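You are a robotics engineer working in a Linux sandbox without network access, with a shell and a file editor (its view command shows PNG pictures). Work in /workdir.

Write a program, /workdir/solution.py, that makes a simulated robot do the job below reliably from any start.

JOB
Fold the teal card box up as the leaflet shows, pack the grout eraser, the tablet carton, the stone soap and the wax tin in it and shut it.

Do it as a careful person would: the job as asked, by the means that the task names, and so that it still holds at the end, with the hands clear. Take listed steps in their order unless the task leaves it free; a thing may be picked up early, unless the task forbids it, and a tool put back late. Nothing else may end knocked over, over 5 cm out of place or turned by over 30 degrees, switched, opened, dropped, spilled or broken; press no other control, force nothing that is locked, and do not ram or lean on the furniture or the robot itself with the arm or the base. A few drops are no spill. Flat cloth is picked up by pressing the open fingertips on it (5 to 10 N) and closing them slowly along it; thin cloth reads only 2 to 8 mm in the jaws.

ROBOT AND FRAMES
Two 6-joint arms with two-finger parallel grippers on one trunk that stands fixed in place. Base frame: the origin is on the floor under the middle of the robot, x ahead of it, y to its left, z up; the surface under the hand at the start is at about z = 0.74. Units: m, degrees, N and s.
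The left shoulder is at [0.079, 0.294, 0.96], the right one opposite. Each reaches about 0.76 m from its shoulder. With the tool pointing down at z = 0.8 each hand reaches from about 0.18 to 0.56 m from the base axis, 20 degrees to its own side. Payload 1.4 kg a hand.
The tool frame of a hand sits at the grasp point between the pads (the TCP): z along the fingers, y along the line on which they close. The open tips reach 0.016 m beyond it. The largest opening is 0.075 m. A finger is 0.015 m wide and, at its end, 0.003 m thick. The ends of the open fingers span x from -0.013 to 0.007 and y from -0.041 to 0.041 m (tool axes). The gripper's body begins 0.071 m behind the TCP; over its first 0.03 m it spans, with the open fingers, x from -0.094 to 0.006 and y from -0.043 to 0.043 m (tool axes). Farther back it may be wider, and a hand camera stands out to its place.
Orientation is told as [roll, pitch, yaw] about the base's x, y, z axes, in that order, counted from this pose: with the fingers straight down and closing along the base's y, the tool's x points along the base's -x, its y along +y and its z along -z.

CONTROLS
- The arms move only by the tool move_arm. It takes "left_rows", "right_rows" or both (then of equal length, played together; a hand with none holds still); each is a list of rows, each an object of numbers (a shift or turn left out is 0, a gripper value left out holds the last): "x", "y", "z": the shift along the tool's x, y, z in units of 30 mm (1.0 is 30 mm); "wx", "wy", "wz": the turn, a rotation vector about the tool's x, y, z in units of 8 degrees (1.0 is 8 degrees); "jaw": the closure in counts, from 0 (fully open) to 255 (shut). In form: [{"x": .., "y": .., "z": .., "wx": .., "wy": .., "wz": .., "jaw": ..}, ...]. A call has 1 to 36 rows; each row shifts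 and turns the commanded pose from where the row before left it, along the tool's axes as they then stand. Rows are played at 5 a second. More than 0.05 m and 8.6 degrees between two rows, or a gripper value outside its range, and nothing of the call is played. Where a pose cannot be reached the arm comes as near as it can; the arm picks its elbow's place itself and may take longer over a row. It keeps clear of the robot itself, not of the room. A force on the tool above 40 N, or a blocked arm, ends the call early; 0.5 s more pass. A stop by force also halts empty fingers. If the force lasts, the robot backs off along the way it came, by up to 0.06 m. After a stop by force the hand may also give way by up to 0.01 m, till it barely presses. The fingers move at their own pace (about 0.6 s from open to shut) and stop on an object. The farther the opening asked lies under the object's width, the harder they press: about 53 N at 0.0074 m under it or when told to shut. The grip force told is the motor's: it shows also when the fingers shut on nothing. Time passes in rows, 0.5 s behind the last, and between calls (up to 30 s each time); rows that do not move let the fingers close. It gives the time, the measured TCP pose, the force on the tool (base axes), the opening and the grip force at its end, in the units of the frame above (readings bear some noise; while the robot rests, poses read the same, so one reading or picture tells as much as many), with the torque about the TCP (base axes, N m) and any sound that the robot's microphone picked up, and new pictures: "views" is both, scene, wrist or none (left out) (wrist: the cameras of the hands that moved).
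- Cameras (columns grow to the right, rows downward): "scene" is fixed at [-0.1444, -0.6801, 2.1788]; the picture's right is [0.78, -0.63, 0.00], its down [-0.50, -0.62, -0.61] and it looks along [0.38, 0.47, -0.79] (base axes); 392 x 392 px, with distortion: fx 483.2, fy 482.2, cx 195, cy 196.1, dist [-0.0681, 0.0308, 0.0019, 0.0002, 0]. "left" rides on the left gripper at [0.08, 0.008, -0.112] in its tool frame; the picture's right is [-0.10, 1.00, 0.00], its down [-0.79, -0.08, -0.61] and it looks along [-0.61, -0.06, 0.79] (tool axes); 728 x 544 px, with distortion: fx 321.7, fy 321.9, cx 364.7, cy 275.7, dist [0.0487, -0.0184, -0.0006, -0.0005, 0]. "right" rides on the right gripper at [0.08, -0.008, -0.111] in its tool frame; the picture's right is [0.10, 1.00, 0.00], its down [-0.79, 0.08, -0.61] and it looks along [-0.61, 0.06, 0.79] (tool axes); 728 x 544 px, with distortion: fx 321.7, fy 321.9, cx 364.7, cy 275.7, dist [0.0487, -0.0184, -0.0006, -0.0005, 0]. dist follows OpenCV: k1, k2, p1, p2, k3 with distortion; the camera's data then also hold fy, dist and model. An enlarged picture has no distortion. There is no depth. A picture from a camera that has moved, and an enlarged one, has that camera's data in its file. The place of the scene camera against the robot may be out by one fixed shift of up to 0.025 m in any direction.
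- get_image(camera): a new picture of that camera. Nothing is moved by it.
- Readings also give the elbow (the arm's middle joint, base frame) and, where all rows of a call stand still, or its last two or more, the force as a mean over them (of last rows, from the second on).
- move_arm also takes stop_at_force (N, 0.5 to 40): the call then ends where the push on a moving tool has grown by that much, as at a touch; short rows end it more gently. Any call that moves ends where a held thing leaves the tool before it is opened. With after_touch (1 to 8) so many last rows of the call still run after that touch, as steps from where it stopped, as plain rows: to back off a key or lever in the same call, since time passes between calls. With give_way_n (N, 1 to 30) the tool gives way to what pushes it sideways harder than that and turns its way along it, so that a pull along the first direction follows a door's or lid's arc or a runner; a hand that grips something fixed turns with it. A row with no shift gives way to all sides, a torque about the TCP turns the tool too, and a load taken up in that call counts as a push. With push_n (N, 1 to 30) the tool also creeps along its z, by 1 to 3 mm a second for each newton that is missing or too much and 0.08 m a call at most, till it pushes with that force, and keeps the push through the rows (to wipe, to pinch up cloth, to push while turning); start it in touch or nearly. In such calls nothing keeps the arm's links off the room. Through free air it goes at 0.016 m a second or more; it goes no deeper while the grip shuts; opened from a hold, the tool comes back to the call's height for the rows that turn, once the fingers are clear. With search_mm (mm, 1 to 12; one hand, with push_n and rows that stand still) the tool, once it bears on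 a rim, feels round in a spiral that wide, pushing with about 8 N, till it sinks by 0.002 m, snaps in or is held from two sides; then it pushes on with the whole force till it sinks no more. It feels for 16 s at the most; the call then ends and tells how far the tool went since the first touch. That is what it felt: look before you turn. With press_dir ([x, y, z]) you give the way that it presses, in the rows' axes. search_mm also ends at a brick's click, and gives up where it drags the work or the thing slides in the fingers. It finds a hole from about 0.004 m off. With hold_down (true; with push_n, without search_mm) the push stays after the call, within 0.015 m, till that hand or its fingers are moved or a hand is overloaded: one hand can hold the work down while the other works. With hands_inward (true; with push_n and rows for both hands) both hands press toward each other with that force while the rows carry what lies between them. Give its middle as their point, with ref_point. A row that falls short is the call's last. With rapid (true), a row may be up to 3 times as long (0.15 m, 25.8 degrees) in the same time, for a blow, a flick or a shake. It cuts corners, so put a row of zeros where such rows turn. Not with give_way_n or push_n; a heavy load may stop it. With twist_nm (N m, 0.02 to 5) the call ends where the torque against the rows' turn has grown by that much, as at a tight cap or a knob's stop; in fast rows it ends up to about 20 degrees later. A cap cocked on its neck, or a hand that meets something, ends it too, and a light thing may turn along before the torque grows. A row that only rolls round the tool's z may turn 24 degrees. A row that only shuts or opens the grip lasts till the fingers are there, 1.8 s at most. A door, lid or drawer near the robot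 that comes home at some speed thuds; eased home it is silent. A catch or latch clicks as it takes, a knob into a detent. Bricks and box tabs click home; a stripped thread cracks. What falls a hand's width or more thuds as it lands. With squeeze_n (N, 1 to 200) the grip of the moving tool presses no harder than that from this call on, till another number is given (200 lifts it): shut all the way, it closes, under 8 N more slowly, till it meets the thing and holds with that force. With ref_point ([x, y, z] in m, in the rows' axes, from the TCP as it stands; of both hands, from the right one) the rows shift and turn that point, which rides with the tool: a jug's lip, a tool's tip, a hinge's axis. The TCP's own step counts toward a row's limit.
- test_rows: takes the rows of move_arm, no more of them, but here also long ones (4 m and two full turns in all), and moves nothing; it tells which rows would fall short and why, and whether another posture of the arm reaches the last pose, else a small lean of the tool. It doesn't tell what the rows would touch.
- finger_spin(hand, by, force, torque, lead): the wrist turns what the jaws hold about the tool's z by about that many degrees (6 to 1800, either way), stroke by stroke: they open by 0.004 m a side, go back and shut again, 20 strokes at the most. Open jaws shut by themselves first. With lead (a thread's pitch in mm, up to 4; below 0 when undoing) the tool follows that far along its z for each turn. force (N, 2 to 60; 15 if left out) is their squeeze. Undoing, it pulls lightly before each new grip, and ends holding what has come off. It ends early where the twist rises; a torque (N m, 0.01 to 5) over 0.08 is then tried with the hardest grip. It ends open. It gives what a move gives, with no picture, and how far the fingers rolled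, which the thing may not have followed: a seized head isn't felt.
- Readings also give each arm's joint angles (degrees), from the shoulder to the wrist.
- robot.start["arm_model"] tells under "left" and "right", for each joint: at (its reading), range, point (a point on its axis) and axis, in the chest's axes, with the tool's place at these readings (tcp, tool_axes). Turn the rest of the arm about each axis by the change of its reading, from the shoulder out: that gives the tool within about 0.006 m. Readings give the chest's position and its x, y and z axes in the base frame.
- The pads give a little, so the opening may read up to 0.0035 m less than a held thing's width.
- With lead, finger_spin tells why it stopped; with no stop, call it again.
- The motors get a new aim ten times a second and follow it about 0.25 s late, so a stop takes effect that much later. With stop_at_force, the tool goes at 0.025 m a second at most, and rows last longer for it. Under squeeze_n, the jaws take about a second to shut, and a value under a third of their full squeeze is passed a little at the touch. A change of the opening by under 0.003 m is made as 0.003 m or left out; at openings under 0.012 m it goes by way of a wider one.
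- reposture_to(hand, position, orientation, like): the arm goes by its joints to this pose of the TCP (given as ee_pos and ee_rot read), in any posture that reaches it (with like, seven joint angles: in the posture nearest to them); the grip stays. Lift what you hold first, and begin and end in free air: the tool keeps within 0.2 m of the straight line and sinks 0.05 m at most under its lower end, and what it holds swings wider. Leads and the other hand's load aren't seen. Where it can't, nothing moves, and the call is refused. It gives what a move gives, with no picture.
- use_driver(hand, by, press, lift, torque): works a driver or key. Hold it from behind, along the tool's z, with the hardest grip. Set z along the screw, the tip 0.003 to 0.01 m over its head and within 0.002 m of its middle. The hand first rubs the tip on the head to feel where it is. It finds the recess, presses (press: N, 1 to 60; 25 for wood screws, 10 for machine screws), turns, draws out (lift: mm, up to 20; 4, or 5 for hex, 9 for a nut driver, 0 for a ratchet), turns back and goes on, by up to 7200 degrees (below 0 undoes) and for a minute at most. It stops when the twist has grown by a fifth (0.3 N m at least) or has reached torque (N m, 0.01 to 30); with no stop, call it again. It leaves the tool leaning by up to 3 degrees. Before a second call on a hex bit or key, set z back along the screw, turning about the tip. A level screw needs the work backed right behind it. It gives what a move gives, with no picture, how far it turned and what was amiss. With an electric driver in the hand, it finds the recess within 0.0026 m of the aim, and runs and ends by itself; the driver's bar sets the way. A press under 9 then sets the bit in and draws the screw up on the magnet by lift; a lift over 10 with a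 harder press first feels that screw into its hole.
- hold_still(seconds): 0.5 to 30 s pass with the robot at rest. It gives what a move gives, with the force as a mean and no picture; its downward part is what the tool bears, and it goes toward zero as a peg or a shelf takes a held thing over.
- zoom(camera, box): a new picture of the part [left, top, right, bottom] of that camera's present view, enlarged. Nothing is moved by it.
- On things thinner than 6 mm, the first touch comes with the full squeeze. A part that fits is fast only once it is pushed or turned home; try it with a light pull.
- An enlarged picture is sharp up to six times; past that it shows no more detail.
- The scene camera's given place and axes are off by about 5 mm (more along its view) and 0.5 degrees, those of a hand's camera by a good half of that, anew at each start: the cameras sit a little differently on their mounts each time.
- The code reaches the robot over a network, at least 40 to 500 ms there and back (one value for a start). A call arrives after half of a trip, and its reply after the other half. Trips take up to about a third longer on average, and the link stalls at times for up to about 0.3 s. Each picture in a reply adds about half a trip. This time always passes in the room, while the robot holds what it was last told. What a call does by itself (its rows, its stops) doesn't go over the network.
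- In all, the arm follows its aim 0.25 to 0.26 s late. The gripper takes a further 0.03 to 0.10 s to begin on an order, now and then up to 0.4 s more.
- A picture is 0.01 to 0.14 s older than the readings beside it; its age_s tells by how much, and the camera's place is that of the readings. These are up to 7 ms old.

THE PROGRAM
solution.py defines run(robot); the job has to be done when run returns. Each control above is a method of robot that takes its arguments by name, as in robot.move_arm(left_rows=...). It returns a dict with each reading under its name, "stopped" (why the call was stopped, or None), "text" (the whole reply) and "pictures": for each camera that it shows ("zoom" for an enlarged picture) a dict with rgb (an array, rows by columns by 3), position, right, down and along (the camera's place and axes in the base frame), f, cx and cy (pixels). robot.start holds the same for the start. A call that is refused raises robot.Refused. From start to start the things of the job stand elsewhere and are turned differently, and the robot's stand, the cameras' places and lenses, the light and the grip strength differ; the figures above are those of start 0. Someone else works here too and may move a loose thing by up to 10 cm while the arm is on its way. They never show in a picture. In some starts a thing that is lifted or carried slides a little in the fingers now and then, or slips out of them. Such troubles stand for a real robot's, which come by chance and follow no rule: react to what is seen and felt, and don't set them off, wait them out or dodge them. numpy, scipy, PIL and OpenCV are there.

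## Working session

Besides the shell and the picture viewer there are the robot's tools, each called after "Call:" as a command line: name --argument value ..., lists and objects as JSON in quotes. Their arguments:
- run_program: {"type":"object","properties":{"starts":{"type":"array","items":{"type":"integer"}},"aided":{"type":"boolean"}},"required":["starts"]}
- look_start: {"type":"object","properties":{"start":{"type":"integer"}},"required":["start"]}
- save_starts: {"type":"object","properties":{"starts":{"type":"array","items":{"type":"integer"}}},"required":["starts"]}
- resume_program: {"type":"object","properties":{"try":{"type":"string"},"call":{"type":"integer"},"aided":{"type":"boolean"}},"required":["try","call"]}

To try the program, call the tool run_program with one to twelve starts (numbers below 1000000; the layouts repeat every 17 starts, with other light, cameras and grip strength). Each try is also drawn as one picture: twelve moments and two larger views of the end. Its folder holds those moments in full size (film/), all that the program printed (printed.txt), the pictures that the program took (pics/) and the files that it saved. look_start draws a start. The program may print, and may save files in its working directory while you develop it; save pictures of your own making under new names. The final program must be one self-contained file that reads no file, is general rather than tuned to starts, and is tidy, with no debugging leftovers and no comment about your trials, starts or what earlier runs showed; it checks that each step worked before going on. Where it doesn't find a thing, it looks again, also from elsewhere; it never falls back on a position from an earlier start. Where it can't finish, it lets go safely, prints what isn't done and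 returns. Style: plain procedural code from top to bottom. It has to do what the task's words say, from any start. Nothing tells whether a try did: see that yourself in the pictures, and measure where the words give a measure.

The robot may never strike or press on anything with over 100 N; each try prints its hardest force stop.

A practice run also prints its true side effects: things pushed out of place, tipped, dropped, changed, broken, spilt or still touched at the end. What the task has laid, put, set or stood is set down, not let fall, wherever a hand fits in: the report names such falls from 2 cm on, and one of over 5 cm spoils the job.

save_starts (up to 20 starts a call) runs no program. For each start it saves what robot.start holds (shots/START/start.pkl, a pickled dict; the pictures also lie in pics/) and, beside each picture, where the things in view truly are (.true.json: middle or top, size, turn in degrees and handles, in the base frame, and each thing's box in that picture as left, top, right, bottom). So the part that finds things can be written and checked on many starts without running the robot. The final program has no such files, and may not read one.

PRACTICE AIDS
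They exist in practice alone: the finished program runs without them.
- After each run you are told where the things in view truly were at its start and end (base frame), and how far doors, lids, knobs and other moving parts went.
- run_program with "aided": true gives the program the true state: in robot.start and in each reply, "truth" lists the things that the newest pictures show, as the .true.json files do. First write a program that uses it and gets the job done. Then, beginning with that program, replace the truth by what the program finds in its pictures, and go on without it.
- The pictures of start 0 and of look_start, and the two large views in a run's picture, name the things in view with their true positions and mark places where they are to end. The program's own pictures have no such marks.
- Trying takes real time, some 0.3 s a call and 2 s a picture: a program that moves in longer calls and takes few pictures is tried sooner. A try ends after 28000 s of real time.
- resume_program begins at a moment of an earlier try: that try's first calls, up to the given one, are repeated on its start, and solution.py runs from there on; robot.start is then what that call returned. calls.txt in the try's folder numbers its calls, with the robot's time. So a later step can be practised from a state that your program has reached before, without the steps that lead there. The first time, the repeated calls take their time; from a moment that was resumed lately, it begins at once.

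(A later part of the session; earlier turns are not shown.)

```bash
cd /workdir; cat src/d_view.py src/f_pack.py; cat dev/logs.sh dev/m1.py dev/p1.py
```

```text
# ---------------------------------------------------------------- looking about

def view_way(hand, target, azimuth, slant, distance, rise=20):
    """A waypoint in the base frame from which the hand's camera sees the target above its fingers."""
    camera = world.arms[hand].camera
    sight = camera[:3, :3] @ turn(rise * X) @ Z
    R = leaning(heading(azimuth), slant, heading(azimuth)) @ tool(sight, X).T
    return way(target - distance * R @ sight, R, at=camera[:3, 3])


def viewpoint(hand, w):
    """Joint angles for such a waypoint, or None if it isn't easy to get to."""
    q = joints_for(hand, w, np.eye(4))
    return q if q is not None and easy(hand, q, 5) and headroom(hand, [q])[0] > 35 else None


def in_sight(hand, w, points):
    """The share of the points that the camera sees from a waypoint, clear of its own gripper."""
    x, y, z = apply(inverse(pose(w.R @ world.arms[hand].camera[:3, :3], w.p)), points).T
    return ((abs(x) < 1.05 * z) & (y > -0.78 * z) & (y < abs(x) - 0.15 * z)).mean()


def viewpoints(hand, points, slants=(38, 48, 27), distances=(320, 380, 440)):
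    """Joint angles from which the hand's camera sees most of the points, each from a new side."""
    target = (points.min(0) + points.max(0)) / 2
    home = unit((world.arms[hand].points[0] - target) * (1, 1, 0))
    azimuths, taken = [a for a in range(0, 360, 20) if heading(a) @ home > -0.5], []
    ways = {view: view_way(hand, target, *view) for view in product(azimuths, slants, distances)}
    for view in sorted(ways, key=lambda view: view[2] / 2000 + slants.index(view[1]) / 25 - in_sight(hand, ways[view], points)):
        if all(heading(view[0]) @ heading(a) < 0.51 for a in taken) and (q := viewpoint(hand, ways[view])) is not None:
            taken.append(view[0])
            yield q


def nearest_first(hand, qs):
    qs, order = list(qs), [world.arms[hand].q]
    while qs:
        order.append(qs.pop(np.argmin([abs(q - order[-1]).max() for q in qs])))
    return order[1:]


def spread_viewpoints(hand, target, count=7):
    """Viewpoints all round the target, in arm postures that differ as much as may be."""
    ways = [view_way(hand, target, *view, rise=12) for view in product(range(0, 360, 20), (4, 24, 40, 54), (230, 320))]
    found, chosen = np.array([q for w in ways if (q := viewpoint(hand, w)) is not None]), []
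    while len(chosen) < min(count, len(found)):
        gaps = np.linalg.norm((found[:, None] - (chosen or [found.mean(0)])) * (1.5, 1.5, 1.5, 1, 1, 0.5), axis=2)
        chosen.append(found[gaps.min(1).argmax()])
    return nearest_first(hand, chosen)


def look(camera, q=None, jaw=None):
    """A new shot from the scene camera or from a hand's, taken from these joint angles if any are given."""
    if q is not None:
        travel({camera: q}, jaw)
    for _ in range(4):
        before = [read_joints(hand) for hand in HANDS]
        call("get_image", camera=camera)
        if np.degrees(abs(np.subtract([read_joints(hand) for hand in HANDS], before))).max() < 0.12:
            break
        wait(0.5)
    if camera not in world.reply["pictures"]:
        raise Trouble("there is no picture")
    picture = world.reply["pictures"][camera]
    return make_shot(picture, camera_at(camera, true_joints(camera)) if camera in HANDS else camera_pose(picture))


def spot_box(shots):
    """Search the whole table for the box, folded as it was last seen."""
    middle = world.folds | {"x": 420, "y": 60, "yaw": 0}
    world.box = place_of(search_place(lambda state: box_score(shots, state), middle, 300, 180, 50))


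def sight_blank(hand, q):
    shot = look(hand, q, 0)
    state = search_place(lambda state: box_score([shot], state), world.folds | state_of(world.box), 80, 20)
    view, weight, agreeing = fit_blank(shot, shot.view @ place_of(state))
    return [(hand, true_joints(hand), view, weight)] if agreeing > 80 else []


def find_blank():
    """Find the flat blank, and learn from views of it where the hands and their cameras truly are."""
    shots = [make_shot(picture, camera_pose(picture)) for picture in world.reply["pictures"].values()]
    for _ in range(3):
        spot_box(shots)
        sightings = []
        for hand in HANDS[::-1]:
            park(OTHER[hand])
            for q in spread_viewpoints(hand, apply(world.box, 40 * Y + 70 * (hand == "right") * shoulderward(hand))):
                sightings += sight_blank(hand, q)
        if min(sum(sighting[0] == hand for sighting in sightings) for hand in HANDS) > 2 and calibrate(sightings):
            return
        park(*HANDS)
        shots = [look("scene")]
    raise Trouble("the blank isn't to be made out")


def survey(*worked):
    """See from two sides where the box lies and how far its panels are folded."""
    world.live = sorted({*world.live, *worked})
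    for again in range(4):
        hand = "left" if world.box[1, 3] > -120 else "right"
        park(OTHER[hand])
        points = apply(world.box, box_points(world.folds))
        shots = [look(hand, q, 0) for q in nearest_first(hand, islice(viewpoints(hand, points), 2 + (again > 0)))]
        was = world.folds | state_of(world.box)
        state, share = fit_box(shots, was, world.live if again else worked, world.live, *((120, 40) if again else (40, 20)))
        if share > (0.42, 0.36, 0.3, 0.25)[again]:
            world.box, world.folds = place_of(state), {name: state[name] for name in PANELS}
            if np.linalg.norm(apply(world.box, box_points(world.folds)).mean(0) - points.mean(0)) < 60 or again > 1:
                return
        elif again:
            park(*HANDS)
            spot_box([look("scene")])
    raise Trouble("the box isn't to be made out")


def note_obstacles():
    tops = [apply(T, good_corners(name)) for name, T in world.goods.items() if not in_the_box(name)]
    world.obstacles = np.vstack([np.zeros((0, 3)) if world.tray is None else apply(world.tray, TRAY_TOP), *tops])


def find_goods(*names):
    """Look for the goods from where the hands are, then where they were last seen, and then all over the table."""
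    known = [world.goods[name][:2, 3] for name in names if name in world.goods]
    missing = list(names)

    def note(shots):
        found = {name: T for name in missing if (T := fit_good(shots, name)) is not None}
        world.goods.update(found)
        note_obstacles()
        return [name for name in missing if name not in found]

    low = min(HANDS, key=lambda hand: tool_pose(hand)[2, 3])
    if len(names) == 1 and tool_pose(low)[2, 3] < TABLE + 130:
        missing = note([look(low)])
    for middle in ([np.mean(known, 0)] if known else []) + [(430, -190), (420, 20), (420, -380), (400, 220), (400, 420)]:
        hand, shots = "left" if middle[1] > 60 else "right", []
        points = vec(*middle, TABLE) + [120 * heading(a) for a in range(0, 360, 20)]
        for q in islice(viewpoints(hand, points, (27, 16, 38), (300, 360)), 2 if missing else 0):
            if missing:
                park(OTHER[hand])
                shots.append(look(hand, q, 0))
                missing = note(shots)
    if missing:
        raise Trouble(f"the {missing[0]} isn't to be seen")


def find_tray():
    """Find the tray, under the goods or else where it was last put."""
    lying = [T for name, T in world.goods.items() if not in_the_box(name)] or [world.tray]
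    middle = np.mean(lying, 0)[:3, 3]
    hand, ring = "left" if middle[1] > 60 else "right", middle + [150 * heading(a) for a in range(0, 360, 20)]
    park(OTHER[hand])
    views = islice(viewpoints(hand, ring, (27, 16, 38), (340, 400)), 2)
    tray = fit_tray([look(hand, q, 0) for q in nearest_first(hand, views)], middle)
    reversed_ = world.tray is not None and tray[:3, 0] @ world.tray[:3, 0] < 0
    world.tray = tray @ pose(turn(180 * reversed_ * Z))
    note_obstacles()


# ---------------------------------------------------------------- packing

def slide_tray(goal, spot, camera, pitch):
    """Take the tray by its rim and slide it to the goal."""
    spot, ahead = vec(*spot, TRAY_FLOOR), camera * cross(Z, unit((*spot, 0)))
    start, end, R = inverse(world.box) @ world.tray, inverse(world.box) @ goal, leaning(ahead, pitch, ahead)
    if world.rehearsal:
        world.obstacles = world.obstacles[:0]
    park("left")
    approach("right", placed(start, [way(spot + 60 * Z, R, jaw=28)])[0])
    move("right", placed(start, touch_down(spot, R, 3) + [way(spot, R, -2 * Z, jaw=0, rows=4)])
         + placed(end, [way(spot, R, -2 * Z + 3 * unit((end[:3, :3].T @ (end - start)[:3, 3])), step=12)]))
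    let_go("right", 28)
    if not world.rehearsal:
        world.tray = goal


def push_box_aside():
    park("left")
    approach("right", front_way(-110, 70))
    move("right", [front_way(-90, 24), front_way(-5, 24, 1.5, rows=8), front_way(-40, 30), front_way(-60, 110)])
    world.box = world.box @ pose(p=60 * Y)


def footprint(name, T, grown=(0, 0)):
    """The level bounds, in the box's frame, of a thing that lies at T there."""
    corners = apply(T, good_corners(name))[:, :2]
    return corners.min(0) - grown, corners.max(0) + grown


def free_slot(name):
    """A thing's place in the box, or the nearest free one if another thing has come to lie there."""
    usual, half = vec(*GOODS[name].slot, CARD), vec(*GOODS[name].size[:2]) / 2
    taken = [footprint(other, inverse(world.box) @ T) for other, T in world.goods.items() if other != name and in_the_box(other)]

    def cost(slot):
        low, high = footprint(name, pose(p=slot), (1, 4))
        overlaps = [max(0, (np.minimum(high, b) - np.maximum(low, a)).min()) for a, b in taken]
        return 5 * sum(overlaps) + np.linalg.norm(slot - usual) / 2

    spots = product(*(np.linspace(-limit, limit, 15) for limit in (72, 49) - half), [CARD])
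    return min([usual, *map(np.array, spots)], key=cost)

def grips(hand, frame, yaws, tilts):
    """By pitch, the least tilted tool axes within easy reach for a grip across a thing that lies at frame."""
    found = {}
    for pitch, tilt, yaw in product((0, 7, 14, 21, 28), tilts, yaws):
        if pitch not in found:
            R = turn(tilt * X) @ turn(yaw * Z) @ leaning(X, pitch, X)
            qs = (joints_for(hand, way(height * Z, R), frame) for height in (76, 6))
            if all(q is not None and easy(hand, q, world.rehearsal or 2) for q in qs):
                found[pitch] = R, abs(tilt)
    return found


def plan_packing(name, slot):
    """A hand, and tool axes for taking a thing and for setting it down, that tilt it as little as may be."""
    any_way, tilts = name == "wax tin", (0, 8, 16) if slot[1] > 0 else (0,)
    for hand in ("right", "left"):
        puts = grips(hand, world.box @ pose(p=slot), (0, 180, 30, -30, 60, -60)[:6 if any_way else 2], tilts)
        takes = puts and grips(hand, world.goods[name], range(0, 360, 45 if any_way else 180), (0, 7, -7))
        plans = [(abs(a - b) + 0.1 * a + takes[a][1] + puts[b][1] / 2, a, b) for a, b in product(takes, puts) if abs(a - b) < 15]
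        if plans:
            return hand, takes[min(plans)[1]][0], puts[min(plans)[2]][0]
    raise Trouble(f"the {name} is out of reach")


def offset_seen(hand, name, frame):
    """How a thing that should lie at this frame of the box's is seen to be shifted and turned against it."""
    expected = world.box @ frame
    seen = expected if world.rehearsal else fit_good([look(hand)], name, expected[2, 3] - TABLE)
    if seen is None:
        return None
    offset = inverse(expected) @ seen
    return vec(*offset[:2, 3], 0), 0 if name == "wax tin" else (yaw_of(offset) + 90) % 180 - 90


def held_width(hand, name):
    width = GOODS[name].size[1] if world.rehearsal else world.reply[hand + "_opening"] * 1000 + 1.5
    if width < 14:
        raise Trouble(f"the {name} isn't in the fingers")
    return width


def pack(name):
    """Take a thing across its width, with a last look from just above it, and set it down in its place in the box."""
    if world.rehearsal:
        world.obstacles = world.obstacles[:0]
    width, place = GOODS[name].size[1], free_slot(name)
    hand, pick, put = plan_packing(name, place)
    lying, slot = inverse(world.box) @ world.goods[name], pose(p=place + abs(put[2, 1]) * width / 2 * Z)
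    park(OTHER[hand])
    approach(hand, placed(lying, [way(76 * Z, pick, jaw=min(width + (10 if in_the_box(name) else 24), 75))])[0])
    move(hand, placed(lying, [way(30 * Z, pick)]))
    shift, spin = offset_seen(hand, name, lying) or (100 * X, 0)
    if np.linalg.norm(shift) > 20 or abs(spin) > 20:
        raise Trouble(f"the {name} has been moved")
    lying = lying @ pose(turn(spin * Z), shift)
    move(hand, placed(lying, [way(27 * Z, pick)]))
    settle(hand)
    move(hand, placed(lying, [way(6 * Z, pick, step=10), way(6 * Z, pick, jaw=0, rows=5)]), squeeze_n=25)
    move(hand, placed(lying, [way(74 * Z, pick)]))
    held_width(hand, name)
    approach(hand, placed(slot, [way(74 * Z, put)])[0])
    move(hand, placed(slot, [way(32 * Z, put)]))
    width = held_width(hand, name)
    shift, spin = offset_seen(hand, name, pose(p=in_box(hand)[0] - 2 * Z)) or (0 * X, 0)
    if 7 < np.linalg.norm(shift) < 25 or 12 < abs(spin) < 30:
        slot = slot @ inverse(pose(turn(spin * Z), shift))
        move(hand, placed(slot, [way(32 * Z, put)]))
    settle(hand)
    move(hand, placed(slot, [way(6 * Z, put, step=10), way(6 * Z, put, jaw=width + 7, rows=3), way(76 * Z, put)]), squeeze_n=200)
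    if not world.rehearsal:
        world.goods[name] = world.box @ pose(p=place)
#!/bin/bash
# logs.sh RUN [grep pattern] [width]
date; for R in /workdir/runs/$1*; do echo "== $(basename $R)"; grep -E "${2:-.}" $R/log.txt | cut -c1-${3:-170}; grep -A12 Traceback $R/printed.txt | tail -4; done
def run(robot):
    restore(robot); dev(PICS=1,QUIET=bool(SIM),HIDE=ALL)
    steps(clear_the_way,raise_sides,close_front,close_back,shape_lid,pack_goods,close_lid,put_tray_back)
def late(robot,f):
    restore(robot,f); dev(SPLIT=False,HIDE=ALL)
    locked=['front','top','inner','front ear+','front ear-','side+','side-']
    world.folds.update(dict.fromkeys(locked,90)); world.live=['back ear+','back ear-','back','lid','flap','wing+','wing-']
def run(robot):
    late(robot,'040_start0/n244'); sync(); dev_obstacles()
    move_box(vec(*MAIN_PLACE)); survey(); dev(SPLIT=2)
    safe(shut_lid); log("AFTER",tstate()); dev(SPLIT=False); survey('back','lid','flap'); wait(20); log('END',tstate())
```

```bash
cd /workdir; cat dev/devlib.py; grep -nE "raise_back|SURVEY|FAILED|PRINT|END" runs/047_start35/log.txt | tail -70 | cut -c1-260
```

```text
# ---- dev helpers
import pickle, time, builtins
np.set_printoptions(precision=1,suppress=True,linewidth=220)
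SIM=None
import faulthandler
def watchdog(s): faulthandler.dump_traceback_later(s,exit=True,file=open('watchdog.txt','w'))
def snap(tag='',**k):
    if SIM: SIM.snap(tag,**k)
def print(*a): log('PRINT',*a)
def log(*a,**k):
    with open('log.txt','a') as f: builtins.print(*a,file=f)
LIMIT=4000
class Wrap:
    def __init__(s,robot,n=0): s._r=robot; s.n=n; s.start=robot.start; s.Refused=robot.Refused; s.t0=time.time(); watchdog(200)
    def __getattr__(s,name):
        f=getattr(s._r,name)
        def g(**kw):
            watchdog(420); r=f(**kw); s.n+=1; watchdog(200)
            if time.time()-s.t0>LIMIT: raise SystemExit('real time limit')
            x=[l for l in r.get('text','').split('\n') if l and not l.startswith(('t:','left_','right_','chest','left joints allow','right joints allow','truth','stops so far'))]
            if x and name!='get_image': log('   TEXT',' / '.join(x)[:420])
            for t in r.get('truth',[]): world.truth[t['name'].replace('teal card box ','')]=t|{'n':s.n}
            return r
        return g
SHORT={'left side':'side-','right side':'side+','left front ear':'front ear-','right front ear':'front ear+','left back ear':'back ear-','right back ear':'back ear+','front wall':'front','wall top':'top','inner wall':'inner','back wall':'back','lid':'lid'}
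def tname(n):
    if n in SHORT: return SHORT[n]
    if 'wing' in n: return 'wing-' if 'left' in n else 'wing+'
    return 'flap' if 'flap' in n else n
def tfolds(): return {tname(n):t['now'] for n,t in world.truth.items() if 'now' in t}
def tbox():
    b=world.truth['teal card box']; return pose(turn([0,0,b['yaw']]),[b['centre'][0]*1000,b['centre'][1]*1000,740])
def tstate():
    b=world.truth['teal card box']; d=inverse(world.box)@world.gauge@tbox() if hasattr(world,'gauge') else np.eye(4)
    return f"box {d[0,3]:.0f},{d[1,3]:.0f},{turn_of(d[:3,:3])[2]:.0f} z{b['centre'][2]*1000-741:.0f} t{b['tilt']} "+' '.join(f"{tname(n).replace('front ear','fe').replace('back ear','be')}:{t['now']:.0f}{'' if t['n']==world.robot.n else '?'}" for n,t in sorted(world.truth.items()) if 'now' in t and abs(t['now'])>1.5 and not(tname(n) in HIDE and abs(t['now']-91)<6))
def dev_obstacles():
    t=world.truth.get('grey goods tray')
    if t: world.tray=world.gauge@on_table(t['centre'][0]*1000,t['centre'][1]*1000,t['yaw'])
    world.goods=tgoods(); note_obstacles()
def sync(): world.box=world.gauge@tbox(); world.folds=dict.fromkeys(PANELS,0.)|tfolds()
def sh(n): return n.replace('front ear','fe').replace('back ear','be')
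_survey=survey; FALLBACK=True
def survey(*a):
    was=tstate(); world.worked=a; world.tag='survey'; world.shares=[]
    if SIM:
        world.live=sorted({*world.live,*a}); park('right'); sync()
        for q in nearest_first('left',islice(viewpoints('left',apply(world.box,box_points(world.folds))),2*PICS)): travel({'left':q},0)
        sync(); err=''
    else:
        try: _survey(*a)
        except Trouble as t: log('VISIONFAIL',t); raise
        d=inverse(world.box)@world.gauge@tbox(); T=tfolds(); e={n:world.folds[n]-T.get(n,0) for n in PANELS}; e['top']+=e.pop('inner')
        err=f"err {d[0,3]:.1f},{d[1,3]:.1f},{yaw_of(d):.1f} "+' '.join(f'{sh(n)}{v:+.0f}' for n,v in e.items() if abs(v)>4.5)+' sh '+','.join(f'{s:.2f}' for s in world.shares)
        if FALLBACK and (np.linalg.norm(d[:2,3])>9 or any(abs(e.get(n,0))>20 for n in a if n!='top')): log('VISIONFAIL'); sync()
    log('  SURVEY',tbox()[:2,3].round(),round(yaw_of(tbox())),was,'|',err,'t',world.reply['t'],'n',world.robot.n)
    if not SIM: dump(f'n{world.robot.n}')
_fit_box=fit_box
def fit_box(*a):
    r=_fit_box(*a); vars(world).setdefault('shares',[]).append(r[1]); return r
_look=look
def look(camera,q=None,jaw=None):
    if SIM:
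        if q is not None: travel({camera:q},jaw)
        return None
    s=_look(camera,q,jaw)
    if camera in HANDS:
        d=dict(n=world.robot.n,tag=getattr(world,'tag',''),worked=getattr(world,'worked',()),live=world.live,hand=camera,q=true_joints(camera),camera=inverse(s.view),tool=tool_pose(camera),position=s.picture['position'],picture={k:v for k,v in s.picture.items() if k!='rgb'},
          was=(world.box,dict(world.folds)),truth=dict(world.truth),gauge=getattr(world,'gauge',np.eye(4)),opening=world.reply[camera+'_opening'])
        with open('shots.pkl','ab') as f: pickle.dump(d,f)
    return s
_find_blank=find_blank; _find_goods=find_goods; _find_tray=find_tray; _offset_seen=offset_seen
def find_blank():
    world.tag='cal'; which()
    if SIM: world.box=tbox(); world.gauge=np.eye(4); park('left','right'); sync(); return
    _find_blank(); world.gauge=world.box@inverse(tbox()); log('gauge',turn_of(world.gauge[:3,:3]),world.box[:3,3]-tbox()[:3,3],'t',world.reply['t'])
def gerr(names):
    T=tgoods(); return ' '.join(f"{n.split()[1]}{(world.goods[n]-T[n])[:2,3].round()}{0 if 'tin' in n else (yaw_of(world.goods[n])-yaw_of(T[n])+90)%180-90:.0f}" for n in names if n in T and n in world.goods)
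def find_goods(*names):
    world.tag='tray'
    if SIM: world.goods.update({n:tgoods()[n] for n in names}); note_obstacles()
    else: _find_goods(*names)
    log('  GOODS',gerr(names),'|',gstate(names),'t',world.reply['t'],'n',world.robot.n)
def find_tray():
    if SIM: dev_obstacles(); return log('  TRAY',world.tray[:2,3].round(),round(yaw_of(world.tray)))
    _find_tray(); t=world.truth.get('grey goods tray')
    if t: log('  TRAY',(world.tray[:3,3]-apply(world.gauge,np.array(t['centre'])*1000))[:2].round(),round((yaw_of(world.tray)-t['yaw']+90)%180-90),'true',np.round(t['centre'][:2],3)*1000,t['yaw'])
def offset_seen(hand,name,frame):
    if world.rehearsal: return _offset_seen(hand,name,frame)
    world.tag='hover'; r=None if SIM else _offset_seen(hand,name,frame); o=inverse(world.box@frame)@tgoods()[name]; true=vec(*o[:2,3],0),0 if 'tin' in name else (yaw_of(o)+90)%180-90
    log('  OFFSET',name,r and (r[0][:2].round(1),round(r[1])),'true',o[:3,3].round(1),round(true[1]),'tilt',world.truth[name].get('tilt')); return true if SIM else r
def dump(name): pickle.dump({k:v for k,v in vars(world).items() if k!='robot'}|{'n':world.robot.n,'reply':world.reply|{'pictures':{}}},open(('/tmp/sim/' if SIM else '')+f'ck_{name}.pkl','wb'))
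PICS=0; HIDE=()
def dev_begin(robot):
    world.truth={t['name'].replace('teal card box ',''):t|{'n':0} for t in robot.start.get('truth',[])}; begin(Wrap(robot))
def ckpt(name):
    if SIM: SIM.save(name)
    log('CKPT',name,world.robot.n,'t',world.reply['t'],'real',round(time.time()-world.robot.t0))
    dump(name)
def restore(robot,f=None,local=None):
    """f: remote checkpoint(s) 'NNN/name' (the start is found from the arm model); local: replica checkpoint"""
    if SIM and not local or not SIM and not f:
        dev_begin(robot); find_blank(); return
    if SIM: SIM.load(local); d=pickle.load(open(f'/tmp/sim/ck_{local}.pkl','rb'))
    else:
        import glob
        C=[pickle.load(open(p,'rb')) for g in f.split() for p in glob.glob('/workdir/runs/%s*/ck_%s.pkl'%tuple(g.split('/')))]
        d=min(C,key=lambda d:sum(np.abs(np.array(d['reply'][h+'_ee_pos'])-robot.start[h+'_ee_pos']).sum() for h in HANDS)+abs(d['reply']['t']-robot.start['t'])/100)
    world.robot=Wrap(robot,d.pop('n')); vars(world).update(dict(live=[n for n,a in d['folds'].items() if abs(a)>3],clicks=0,goods={},tray=None,tray_home=None)|d); world.rehearsal=0
_move=move; SPLIT=False; VIEW=None; QUIET=False
def move(h,ways,**kw):
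    import sys
    if world.rehearsal: return _move(h,ways,**kw)
    fr=sys._getframe(1); tag=fr.f_code.co_name
    k=SPLIT if SPLIT and len(ways)>1 else len(ways)
    for i in range(0,len(ways),k):
        part=ways[i:i+k]; w=part[-1]
        try: _move(h,part,**kw)
        finally:
            p,R=in_box(h,w.at); s=f"{h[0]} {w.p.round()} e{(p-w.p).round()} r{turn_of(R@w.R.T).round()} F{(world.box[:3,:3].T@world.reply[h+'_force']).round()} w{world.reply[h+'_opening']*1000:.0f} g{world.reply[h+'_gripper_force']:.0f}".replace('. ',' ').replace('.]',']').replace('-0','0')
            if QUIET and SIM: SIM.quiet()
            if not QUIET: log(world.robot.n,tag,' '.join(s.split()).replace('[ ','['),'|',tstate(),'|',SIM.touch(True) if SIM else '')
            if VIEW is not None: snap(f'{world.robot.n} {tag}',**VIEW)
_together=together
def together(l,r):
    try: _together(l,r)
    finally:
        if not world.rehearsal and not QUIET:
            log(world.robot.n,'both',*[f"{w.p.round()} e{(in_box(h,w.at)[0]-w.p).round()}" for h,w in (('left',l[-1]),('right',r[-1]))],'|',tstate(),'|',SIM.touch(True) if SIM else '')
            if VIEW is not None: snap(f'{world.robot.n} both',**VIEW)
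def dev(**k): globals().update(k)
def pic(*cams):
    for c in cams: world.reply=world.reply|world.robot.get_image(camera=c)
def gf(h): return f"g{world.reply[h+'_gripper_force']:.0f} o{world.reply[h+'_opening']*1000:.1f}"
LAY=[(411,209),(420,203),(368,155),(356,309),(412,160),(415,184),(367,-4),(403,191),(413,131),(437,148),(511,164),(435,204),(414,162),(477,55),(358,127),(504,168),(440,210)]
def which():
    if not hasattr(world,'layout'): world.layout=int(np.linalg.norm(np.array(LAY)-tbox()[:2,3],axis=1).argmin())
    return world.layout
def safe(f,*a,**k):
    try: f(*a,**k); return True
    except Trouble as e: log('TROUBLE',f.__name__,a,e); back_off()
def tgoods(): return {n:world.gauge@pose(turn(t['yaw']*Z),(t['centre'][0]*1000,t['centre'][1]*1000,t['centre'][2]*1000-GOODS[n].size[2]/2)) for n,t in world.truth.items() if n in GOODS}
def gstate(names=GOODS):
    B=inverse(world.gauge@tbox()); return ' '.join(f"{n.split()[1]}{(B@T)[:3,3].round()}{yaw_of(B@T):.0f}t{world.truth[n].get('tilt')}" for n,T in tgoods().items() if n in names)
ALL=('front','top','inner','front ear+','front ear-','back ear+','back ear-','side+','side-')
def steps(*fs):
    for f in fs:
        try: f()
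        except Trouble as t: log('FAILED',f.__name__,t); back_off(); return
        ckpt(f.__name__)
    park(*HANDS); wait(3); log('END',tstate())
6:  SURVEY [393. 262.] -67 box 10,7,-3 z1 t0  | err 0.2,1.3,-0.3  sh 0.63 t 59.0 n 44
8:  SURVEY [374. 305.] -79 box -0,-7,6 z1 t0  | err -0.4,1.6,-0.4  sh 0.76 t 72.1 n 50
13:  SURVEY [372. 310.] -80 box -6,1,-1 z0 t0 side+:26 | err 0.3,1.9,-1.0  sh 0.71 t 97.3 n 63
16:  SURVEY [376. 303.] -79 box 8,4,0 z0 t0 be+:-14 fe+:-13 | err 0.1,-0.1,-0.5 fe++13 be++14 sh 0.53 t 134.5 n 71
21:  SURVEY [374. 304.] -79 box -1,-2,-0 z0 t0 side-:15 be+:-14? fe+:-13? | err 0.1,2.2,-0.1 fe++13 be++14 sh 0.65 t 158.5 n 84
24:  SURVEY [376. 318.] -80 box -13,7,-1 z1 t0 be-:-13 fe-:-13 be+:-13 fe+:-13 | err -0.6,1.2,-0.5 fe++13 be++13 fe-+13 be-+13 sh 0.43 t 196.1 n 92
29:  SURVEY [394. 259.] -10 box -2,6,-1 z1 t0 be-:-13 fe-:-13 be+:-13? fe+:-13 | err -0.1,-0.2,-0.7  sh 0.68 t 210.7 n 100
36:  SURVEY [393. 259.] -10 box -1,-0,-1 z1 t0 be-:-13 be+:-13? | err 0.1,-0.4,-1.0  sh 0.72 t 296.3 n 118
45:  SURVEY [390. 263.] -9 box -3,3,0 z1 t0 front:40 be-:-13 lid:4? be+:-13? | err 0.4,-0.7,-0.4 front-5 top+6 sh 0.65 t 325.2 n 134
49:  SURVEY [354. 134.] 0 box -0,-0,0 z1 t0 front:40 be-:-13 be+:-13? | err 0.1,0.5,-0.1  sh 0.68 t 340.7 n 142
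61:  SURVEY [354. 134.] 0 box 0,1,-0 z0 t0 inner:98 be-:-13 be+:-13 top:81 | err -0.7,0.1,-0.1 top+64 fe+-13 fe--16 sh 0.52 t 375.7 n 160
69:  SURVEY [353. 132.] 1 box -2,-2,1 z1 t0 inner:97 top:82 | err 0.2,1.6,0.1  sh 0.49 t 459.9 n 178
72:184 raise_back l [0 253 21] e[1 5 1] r[1 0 0] F[2 4 -1] w0 g42 | box 2,1,-1 z9 t8 inner:97 top:82 | 
74:186 raise_back l [0 65 96] e[-3 -6 4] r[-1 1 -1] F[2 4 0] w0 g42 | box 1,-2,-1 z0 t0 back:40 inner:97 lid:81 top:82 | 
75:187 raise_back l [0 274 131] e[1 0 0] r[0 0 0] F[-3 -3 0] w0 g42 | box 1,-2,-1 z0 t0 back:14 inner:97 lid:36 top:82 | 
78:  SURVEY [354. 129.] 0 box 1,-1,-1 z0 t0 back:14 inner:97 lid:36? top:82 | err -0.6,0.3,-0.4  sh 0.61 t 492.8 n 195
81:201 raise_back l [0 253 21] e[0 0 -2] r[0 0 0] F[2 2 -2] w0 g42 | box -1,-1,-0 z10 t8 back:14 inner:97 lid:36 top:82 | 
83:203 raise_back l [0 65 96] e[-4 -4 5] r[-2 0 -1] F[1 2 0] w0 g42 | box -2,-3,-0 z0 t0 back:37 inner:97 lid:83 top:82 | 
84:204 raise_back l [0 274 131] e[2 0 -1] r[0 0 0] F[-2 -3 -1] w0 g43 | box -1,-3,-0 z0 t0 back:15 inner:97 lid:39 top:82 | 
87:  SURVEY [354. 126.] -1 box -1,-3,-1 z0 t0 back:15 inner:97 lid:39? top:82 | err -0.1,0.5,-0.9  sh 0.64 t 526.1 n 212
90:218 raise_back l [0 253 21] e[-2 1 -1] r[0 0 0] F[1 2 -2] w0 g43 | box 1,2,-1 z9 t7 back:14 inner:97 lid:38 top:82 | 
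92:220 raise_back l [0 65 96] e[-3 -6 5] r[-2 0 -1] F[2 3 0] w0 g43 | box 2,2,-1 z0 t0 back:38 inner:97 lid:86 top:82 | 
93:221 raise_back l [0 274 131] e[1 -1 0] r[0 0 0] F[-2 -2 0] w0 g43 | box 2,3,-1 z1 t0 back:15 inner:97 lid:41 top:82 | 
96:  SURVEY [355. 127.] -1 box 1,2,-1 z0 t0 back:15 inner:97 lid:41? top:82 | err -1.3,0.3,-0.4  sh 0.57 t 559.4 n 229
99:235 raise_back l [0 253 21] e[-1 -1 0] r[0 0 0] F[2 2 -1] w0 g43 | box -0,1,-0 z9 t7 back:15 inner:97 lid:40 top:82 | 
101:237 raise_back l [0 65 96] e[-4 -5 2] r[-2 1 -1] F[1 3 0] w0 g42 | box -0,1,-0 z0 t0 back:37 inner:97 lid:87 top:82 | 
102:238 raise_back l [0 274 131] e[2 -1 0] r[0 0 0] F[-2 -3 0] w0 g42 | box -0,1,-0 z1 t0 back:15 inner:97 lid:43 top:82 | 
105:  SURVEY [356. 128.] -1 box -0,1,-0 z0 t0 back:15 inner:97 lid:43? top:82 | err -0.9,0.7,-0.0 flap+7 sh 0.58 t 592.6 n 246
106:FAILED close_back raising the back wall didn't succeed
```

```bash
cd /workdir; for s in 35 37 40 42 34 39 44 47 41; do echo "== $s"; grep -E "raise_back" runs/047_start$s/log.txt | sed -n '2,3p;5,6p;8,9p;11,12p' | sed -E 's/ r\[[^]]*\]//; s/ w0 g[0-9]+//; s/inner:[0-9]+ //; s/top:[0-9]+ //' | cut -c1-150; done
```

```text
== 35
186 raise_back l [0 65 96] e[-3 -6 4] F[2 4 0] | box 1,-2,-1 z0 t0 back:40 lid:81 | 
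187 raise_back l [0 274 131] e[1 0 0] F[-3 -3 0] | box 1,-2,-1 z0 t0 back:14 lid:36 | 
203 raise_back l [0 65 96] e[-4 -4 5] F[1 2 0] | box -2,-3,-0 z0 t0 back:37 lid:83 | 
204 raise_back l [0 274 131] e[2 0 -1] F[-2 -3 -1] | box -1,-3,-0 z0 t0 back:15 lid:39 | 
220 raise_back l [0 65 96] e[-3 -6 5] F[2 3 0] | box 2,2,-1 z0 t0 back:38 lid:86 | 
221 raise_back l [0 274 131] e[1 -1 0] F[-2 -2 0] | box 2,3,-1 z1 t0 back:15 lid:41 | 
237 raise_back l [0 65 96] e[-4 -5 2] F[1 3 0] | box -0,1,-0 z0 t0 back:37 lid:87 | 
238 raise_back l [0 274 131] e[2 -1 0] F[-2 -3 0] | box -0,1,-0 z1 t0 back:15 lid:43 | 
== 37
223 raise_back l [0 65 96] e[-2 -4 4] F[2 3 0] | box 2,-2,0 z1 t0 back:41 lid:80 | 
224 raise_back l [0 274 131] e[1 0 0] F[-1 -3 -1] | box 2,-1,0 z0 t0 back:15 lid:36 | 
240 raise_back l [0 65 96] e[-1 -4 5] F[2 2 -1] | box 3,-1,1 z0 t0 back:40 lid:82 | 
241 raise_back l [0 274 131] e[2 1 0] F[-2 -2 0] | box 3,-1,1 z1 t0 back:16 lid:38 | 
257 raise_back l [0 65 96] e[-1 -5 5] F[3 2 -1] | box 3,-1,1 z1 t1 back:39 lid:84 | 
258 raise_back l [0 274 131] e[2 1 1] F[-2 -2 -1] | box 3,0,1 z1 t0 back:16 lid:41 | 
274 raise_back l [0 65 96] e[-2 -5 5] F[1 2 0] | box 2,-1,0 z0 t0 back:37 lid:85 | 
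275 raise_back l [0 274 131] e[1 1 0] F[-2 -3 -1] | box 2,-1,0 z1 t0 back:16 lid:42 | 
== 40
210 raise_back l [0 65 96] e[-3 -4 2] F[4 4 0] | box 4,-3,-1 z0 t0 back:34 lid:88 | 
211 raise_back l [0 274 131] e[2 -1 4] F[-2 -3 -1] | box 4,-2,-1 z0 t0 back:13 lid:40 | 
227 raise_back l [0 65 96] e[-2 -5 2] F[3 4 -1] | box 3,-1,-1 z0 t0 back:33 lid:90 | 
228 raise_back l [0 274 131] e[3 -1 4] F[-2 -3 -1] | box 3,-1,-1 z1 t0 back:13 lid:43 | 
244 raise_back l [0 65 96] e[-4 -6 1] F[2 2 -2] | box 2,-0,-1 z0 t0 back:32 lid:92 | 
245 raise_back l [0 274 131] e[-1 -2 3] F[-2 -3 0] | box 2,-0,-1 z0 t0 back:13 lid:45 | 
261 raise_back l [0 65 96] e[-2 -6 1] F[2 4 0] | box 4,-0,-1 z1 t0 back:32 lid:92 | 
262 raise_back l [0 274 131] e[0 -2 3] F[-3 -3 0] | box 4,-0,-1 z1 t0 back:13 lid:47 | 
== 42
235 raise_back l [0 65 96] e[-4 -3 1] F[2 3 -2] | box 2,1,-0 z0 t0 back:37 lid:86 | 
236 raise_back l [0 274 131] e[1 0 -1] F[-2 -2 0] | box 2,1,-0 z0 t0 back:14 lid:39 | 
252 raise_back l [0 65 96] e[-3 -3 2] F[2 2 0] | box 1,-0,-1 z1 t0 back:34 lid:88 | 
253 raise_back l [0 274 131] e[1 1 -1] F[-1 0 -2] | box 1,-0,-1 z1 t0 back:14 lid:42 | 
269 raise_back l [0 65 96] e[-2 -5 4] F[2 3 0] | box 2,1,-0 z0 t0 back:33 lid:90 | 
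270 raise_back l [0 274 131] e[-1 1 -2] F[0 0 0] | box 2,1,-0 z1 t0 back:14 lid:45 | 
286 raise_back l [0 65 96] e[-4 -6 1] F[3 3 -1] | box 1,-1,-1 z0 t0 back:32 lid:92 | 
287 raise_back l [0 274 131] e[0 1 -2] F[-3 -3 0] | box 1,-1,-1 z0 t0 back:14 lid:46 | 
== 34
214 raise_back l [0 65 96] e[-4 -4 3] F[2 3 0] | box 1,1,-1 z0 t0 back:38 lid:85 | 
215 raise_back l [0 274 131] e[-2 0 0] F[-2 -3 -1] | box 1,1,-1 z0 t0 back:14 lid:38 | 
231 raise_back l [0 65 96] e[-4 -6 3] F[2 2 0] | box 1,-1,-0 z0 t0 back:34 lid:88 | 
232 raise_back l [0 274 131] e[-2 -1 -2] F[-2 -4 0] | box 1,-1,-0 z1 t0 back:14 lid:41 | 
248 raise_back l [0 65 96] e[-5 -7 2] F[1 1 0] | box 2,-2,-1 z0 t0 back:33 lid:90 | 
249 raise_back l [0 274 131] e[-3 -2 -1] F[-1 -3 1] | box 2,-2,-1 z1 t0 back:14 lid:44 | 
265 raise_back l [0 65 96] e[-5 -8 2] F[2 2 -1] | box 0,-1,-0 z0 t0 back:33 lid:91 | 
266 raise_back l [0 274 131] e[-2 -1 -2] F[-2 -2 1] | box 0,-1,-0 z1 t0 back:14 lid:46 | 
== 39
250 raise_back l [0 65 96] e[-1 -5 5] F[3 3 -1] | box -0,-4,-1 z0 t0 back:52 lid:66 | 
251 raise_back l [0 274 131] e[1 -1 1] F[-2 -2 1] | box -0,-4,-1 z0 t0 back:20 lid:28 | 
267 raise_back l [0 65 96] e[-1 -8 7] F[2 2 0] | box -1,-1,-1 z0 t0 back:55 lid:64 | 
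268 raise_back l [0 274 131] e[4 -2 0] F[-2 -4 -1] | box -1,-1,-1 z0 t0 back:22 lid:30 | 
284 raise_back l [0 65 96] e[0 -5 8] F[-1 2 2] | box 0,-1,-1 z0 t0 back:56 lid:61 | 
285 raise_back l [0 274 131] e[2 -2 1] F[-2 -2 0] | box 0,-1,-1 z1 t0 back:23 lid:30 | 
301 raise_back l [0 65 96] e[1 -6 6] F[3 4 0] | box 0,0,-1 z0 t0 back:58 lid:61 | 
302 raise_back l [0 274 131] e[4 -1 1] F[-2 -2 0] | box 0,0,-1 z1 t0 back:25 lid:30 | 
== 44
180 raise_back l [0 65 96] e[-1 -8 4] F[2 3 0] | box 2,-4,-0 z0 t0 back:47 lid:75 | 
181 raise_back l [0 274 131] e[3 -2 0] F[-1 -2 0] | box 3,-3,-0 z0 t0 back:18 lid:34 | 
197 raise_back l [0 65 96] e[-1 -7 6] F[2 2 0] | box 2,-4,0 z0 t0 back:47 lid:75 | 
198 raise_back l [0 274 131] e[0 -1 0] F[-2 -3 1] | box 2,-4,0 z1 t0 back:19 lid:35 | 
214 raise_back l [0 65 96] e[-1 -6 6] F[4 3 -1] | box 1,-1,-0 z0 t0 back:47 lid:75 | 
215 raise_back l [0 274 131] e[-1 -3 0] F[-1 -3 0] | box 1,-1,-0 z1 t0 back:20 lid:37 | 
231 raise_back l [0 65 96] e[-3 -7 5] F[2 3 -1] | box 1,-2,0 z0 t0 back:46 lid:76 | 
232 raise_back l [0 274 131] e[-1 -2 -1] F[-2 -3 0] | box 1,-2,0 z1 t0 back:20 lid:38 | 
== 47
277 raise_back l [0 65 96] e[-3 -4 6] F[2 3 0] | box 1,-1,-0 z0 t0 back:88 lid:15 | 
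278 raise_back l [0 274 131] e[2 0 3] F[-2 -3 0] | box 1,-0,-0 z0 t0 back:36 lid:6 | 
== 41
308 raise_back l [0 65 96] e[1 -6 9] F[1 3 0] | box 10,-3,-0 z0 t0 back:58 lid:59 | 
309 raise_back l [0 274 131] e[6 -3 3] F[-2 -3 0] | box 10,-3,-0 z0 t0 back:23 lid:27 | 
325 raise_back l [0 65 96] e[1 -3 10] F[1 8 2] | box 13,4,-0 z0 t0 back:59 lid:59 | 
326 raise_back l [0 274 131] e[5 -4 4] F[-2 -2 0] | box 13,4,-0 z0 t0 back:25 lid:27 | 
342 raise_back l [0 65 96] e[1 -7 10] F[1 1 1] | box 9,3,-1 z0 t0 back:63 lid:56 | 
343 raise_back l [0 274 131] e[4 -2 4] F[-1 -2 0] | box 9,3,0 z1 t0 back:27 lid:28 | 
```

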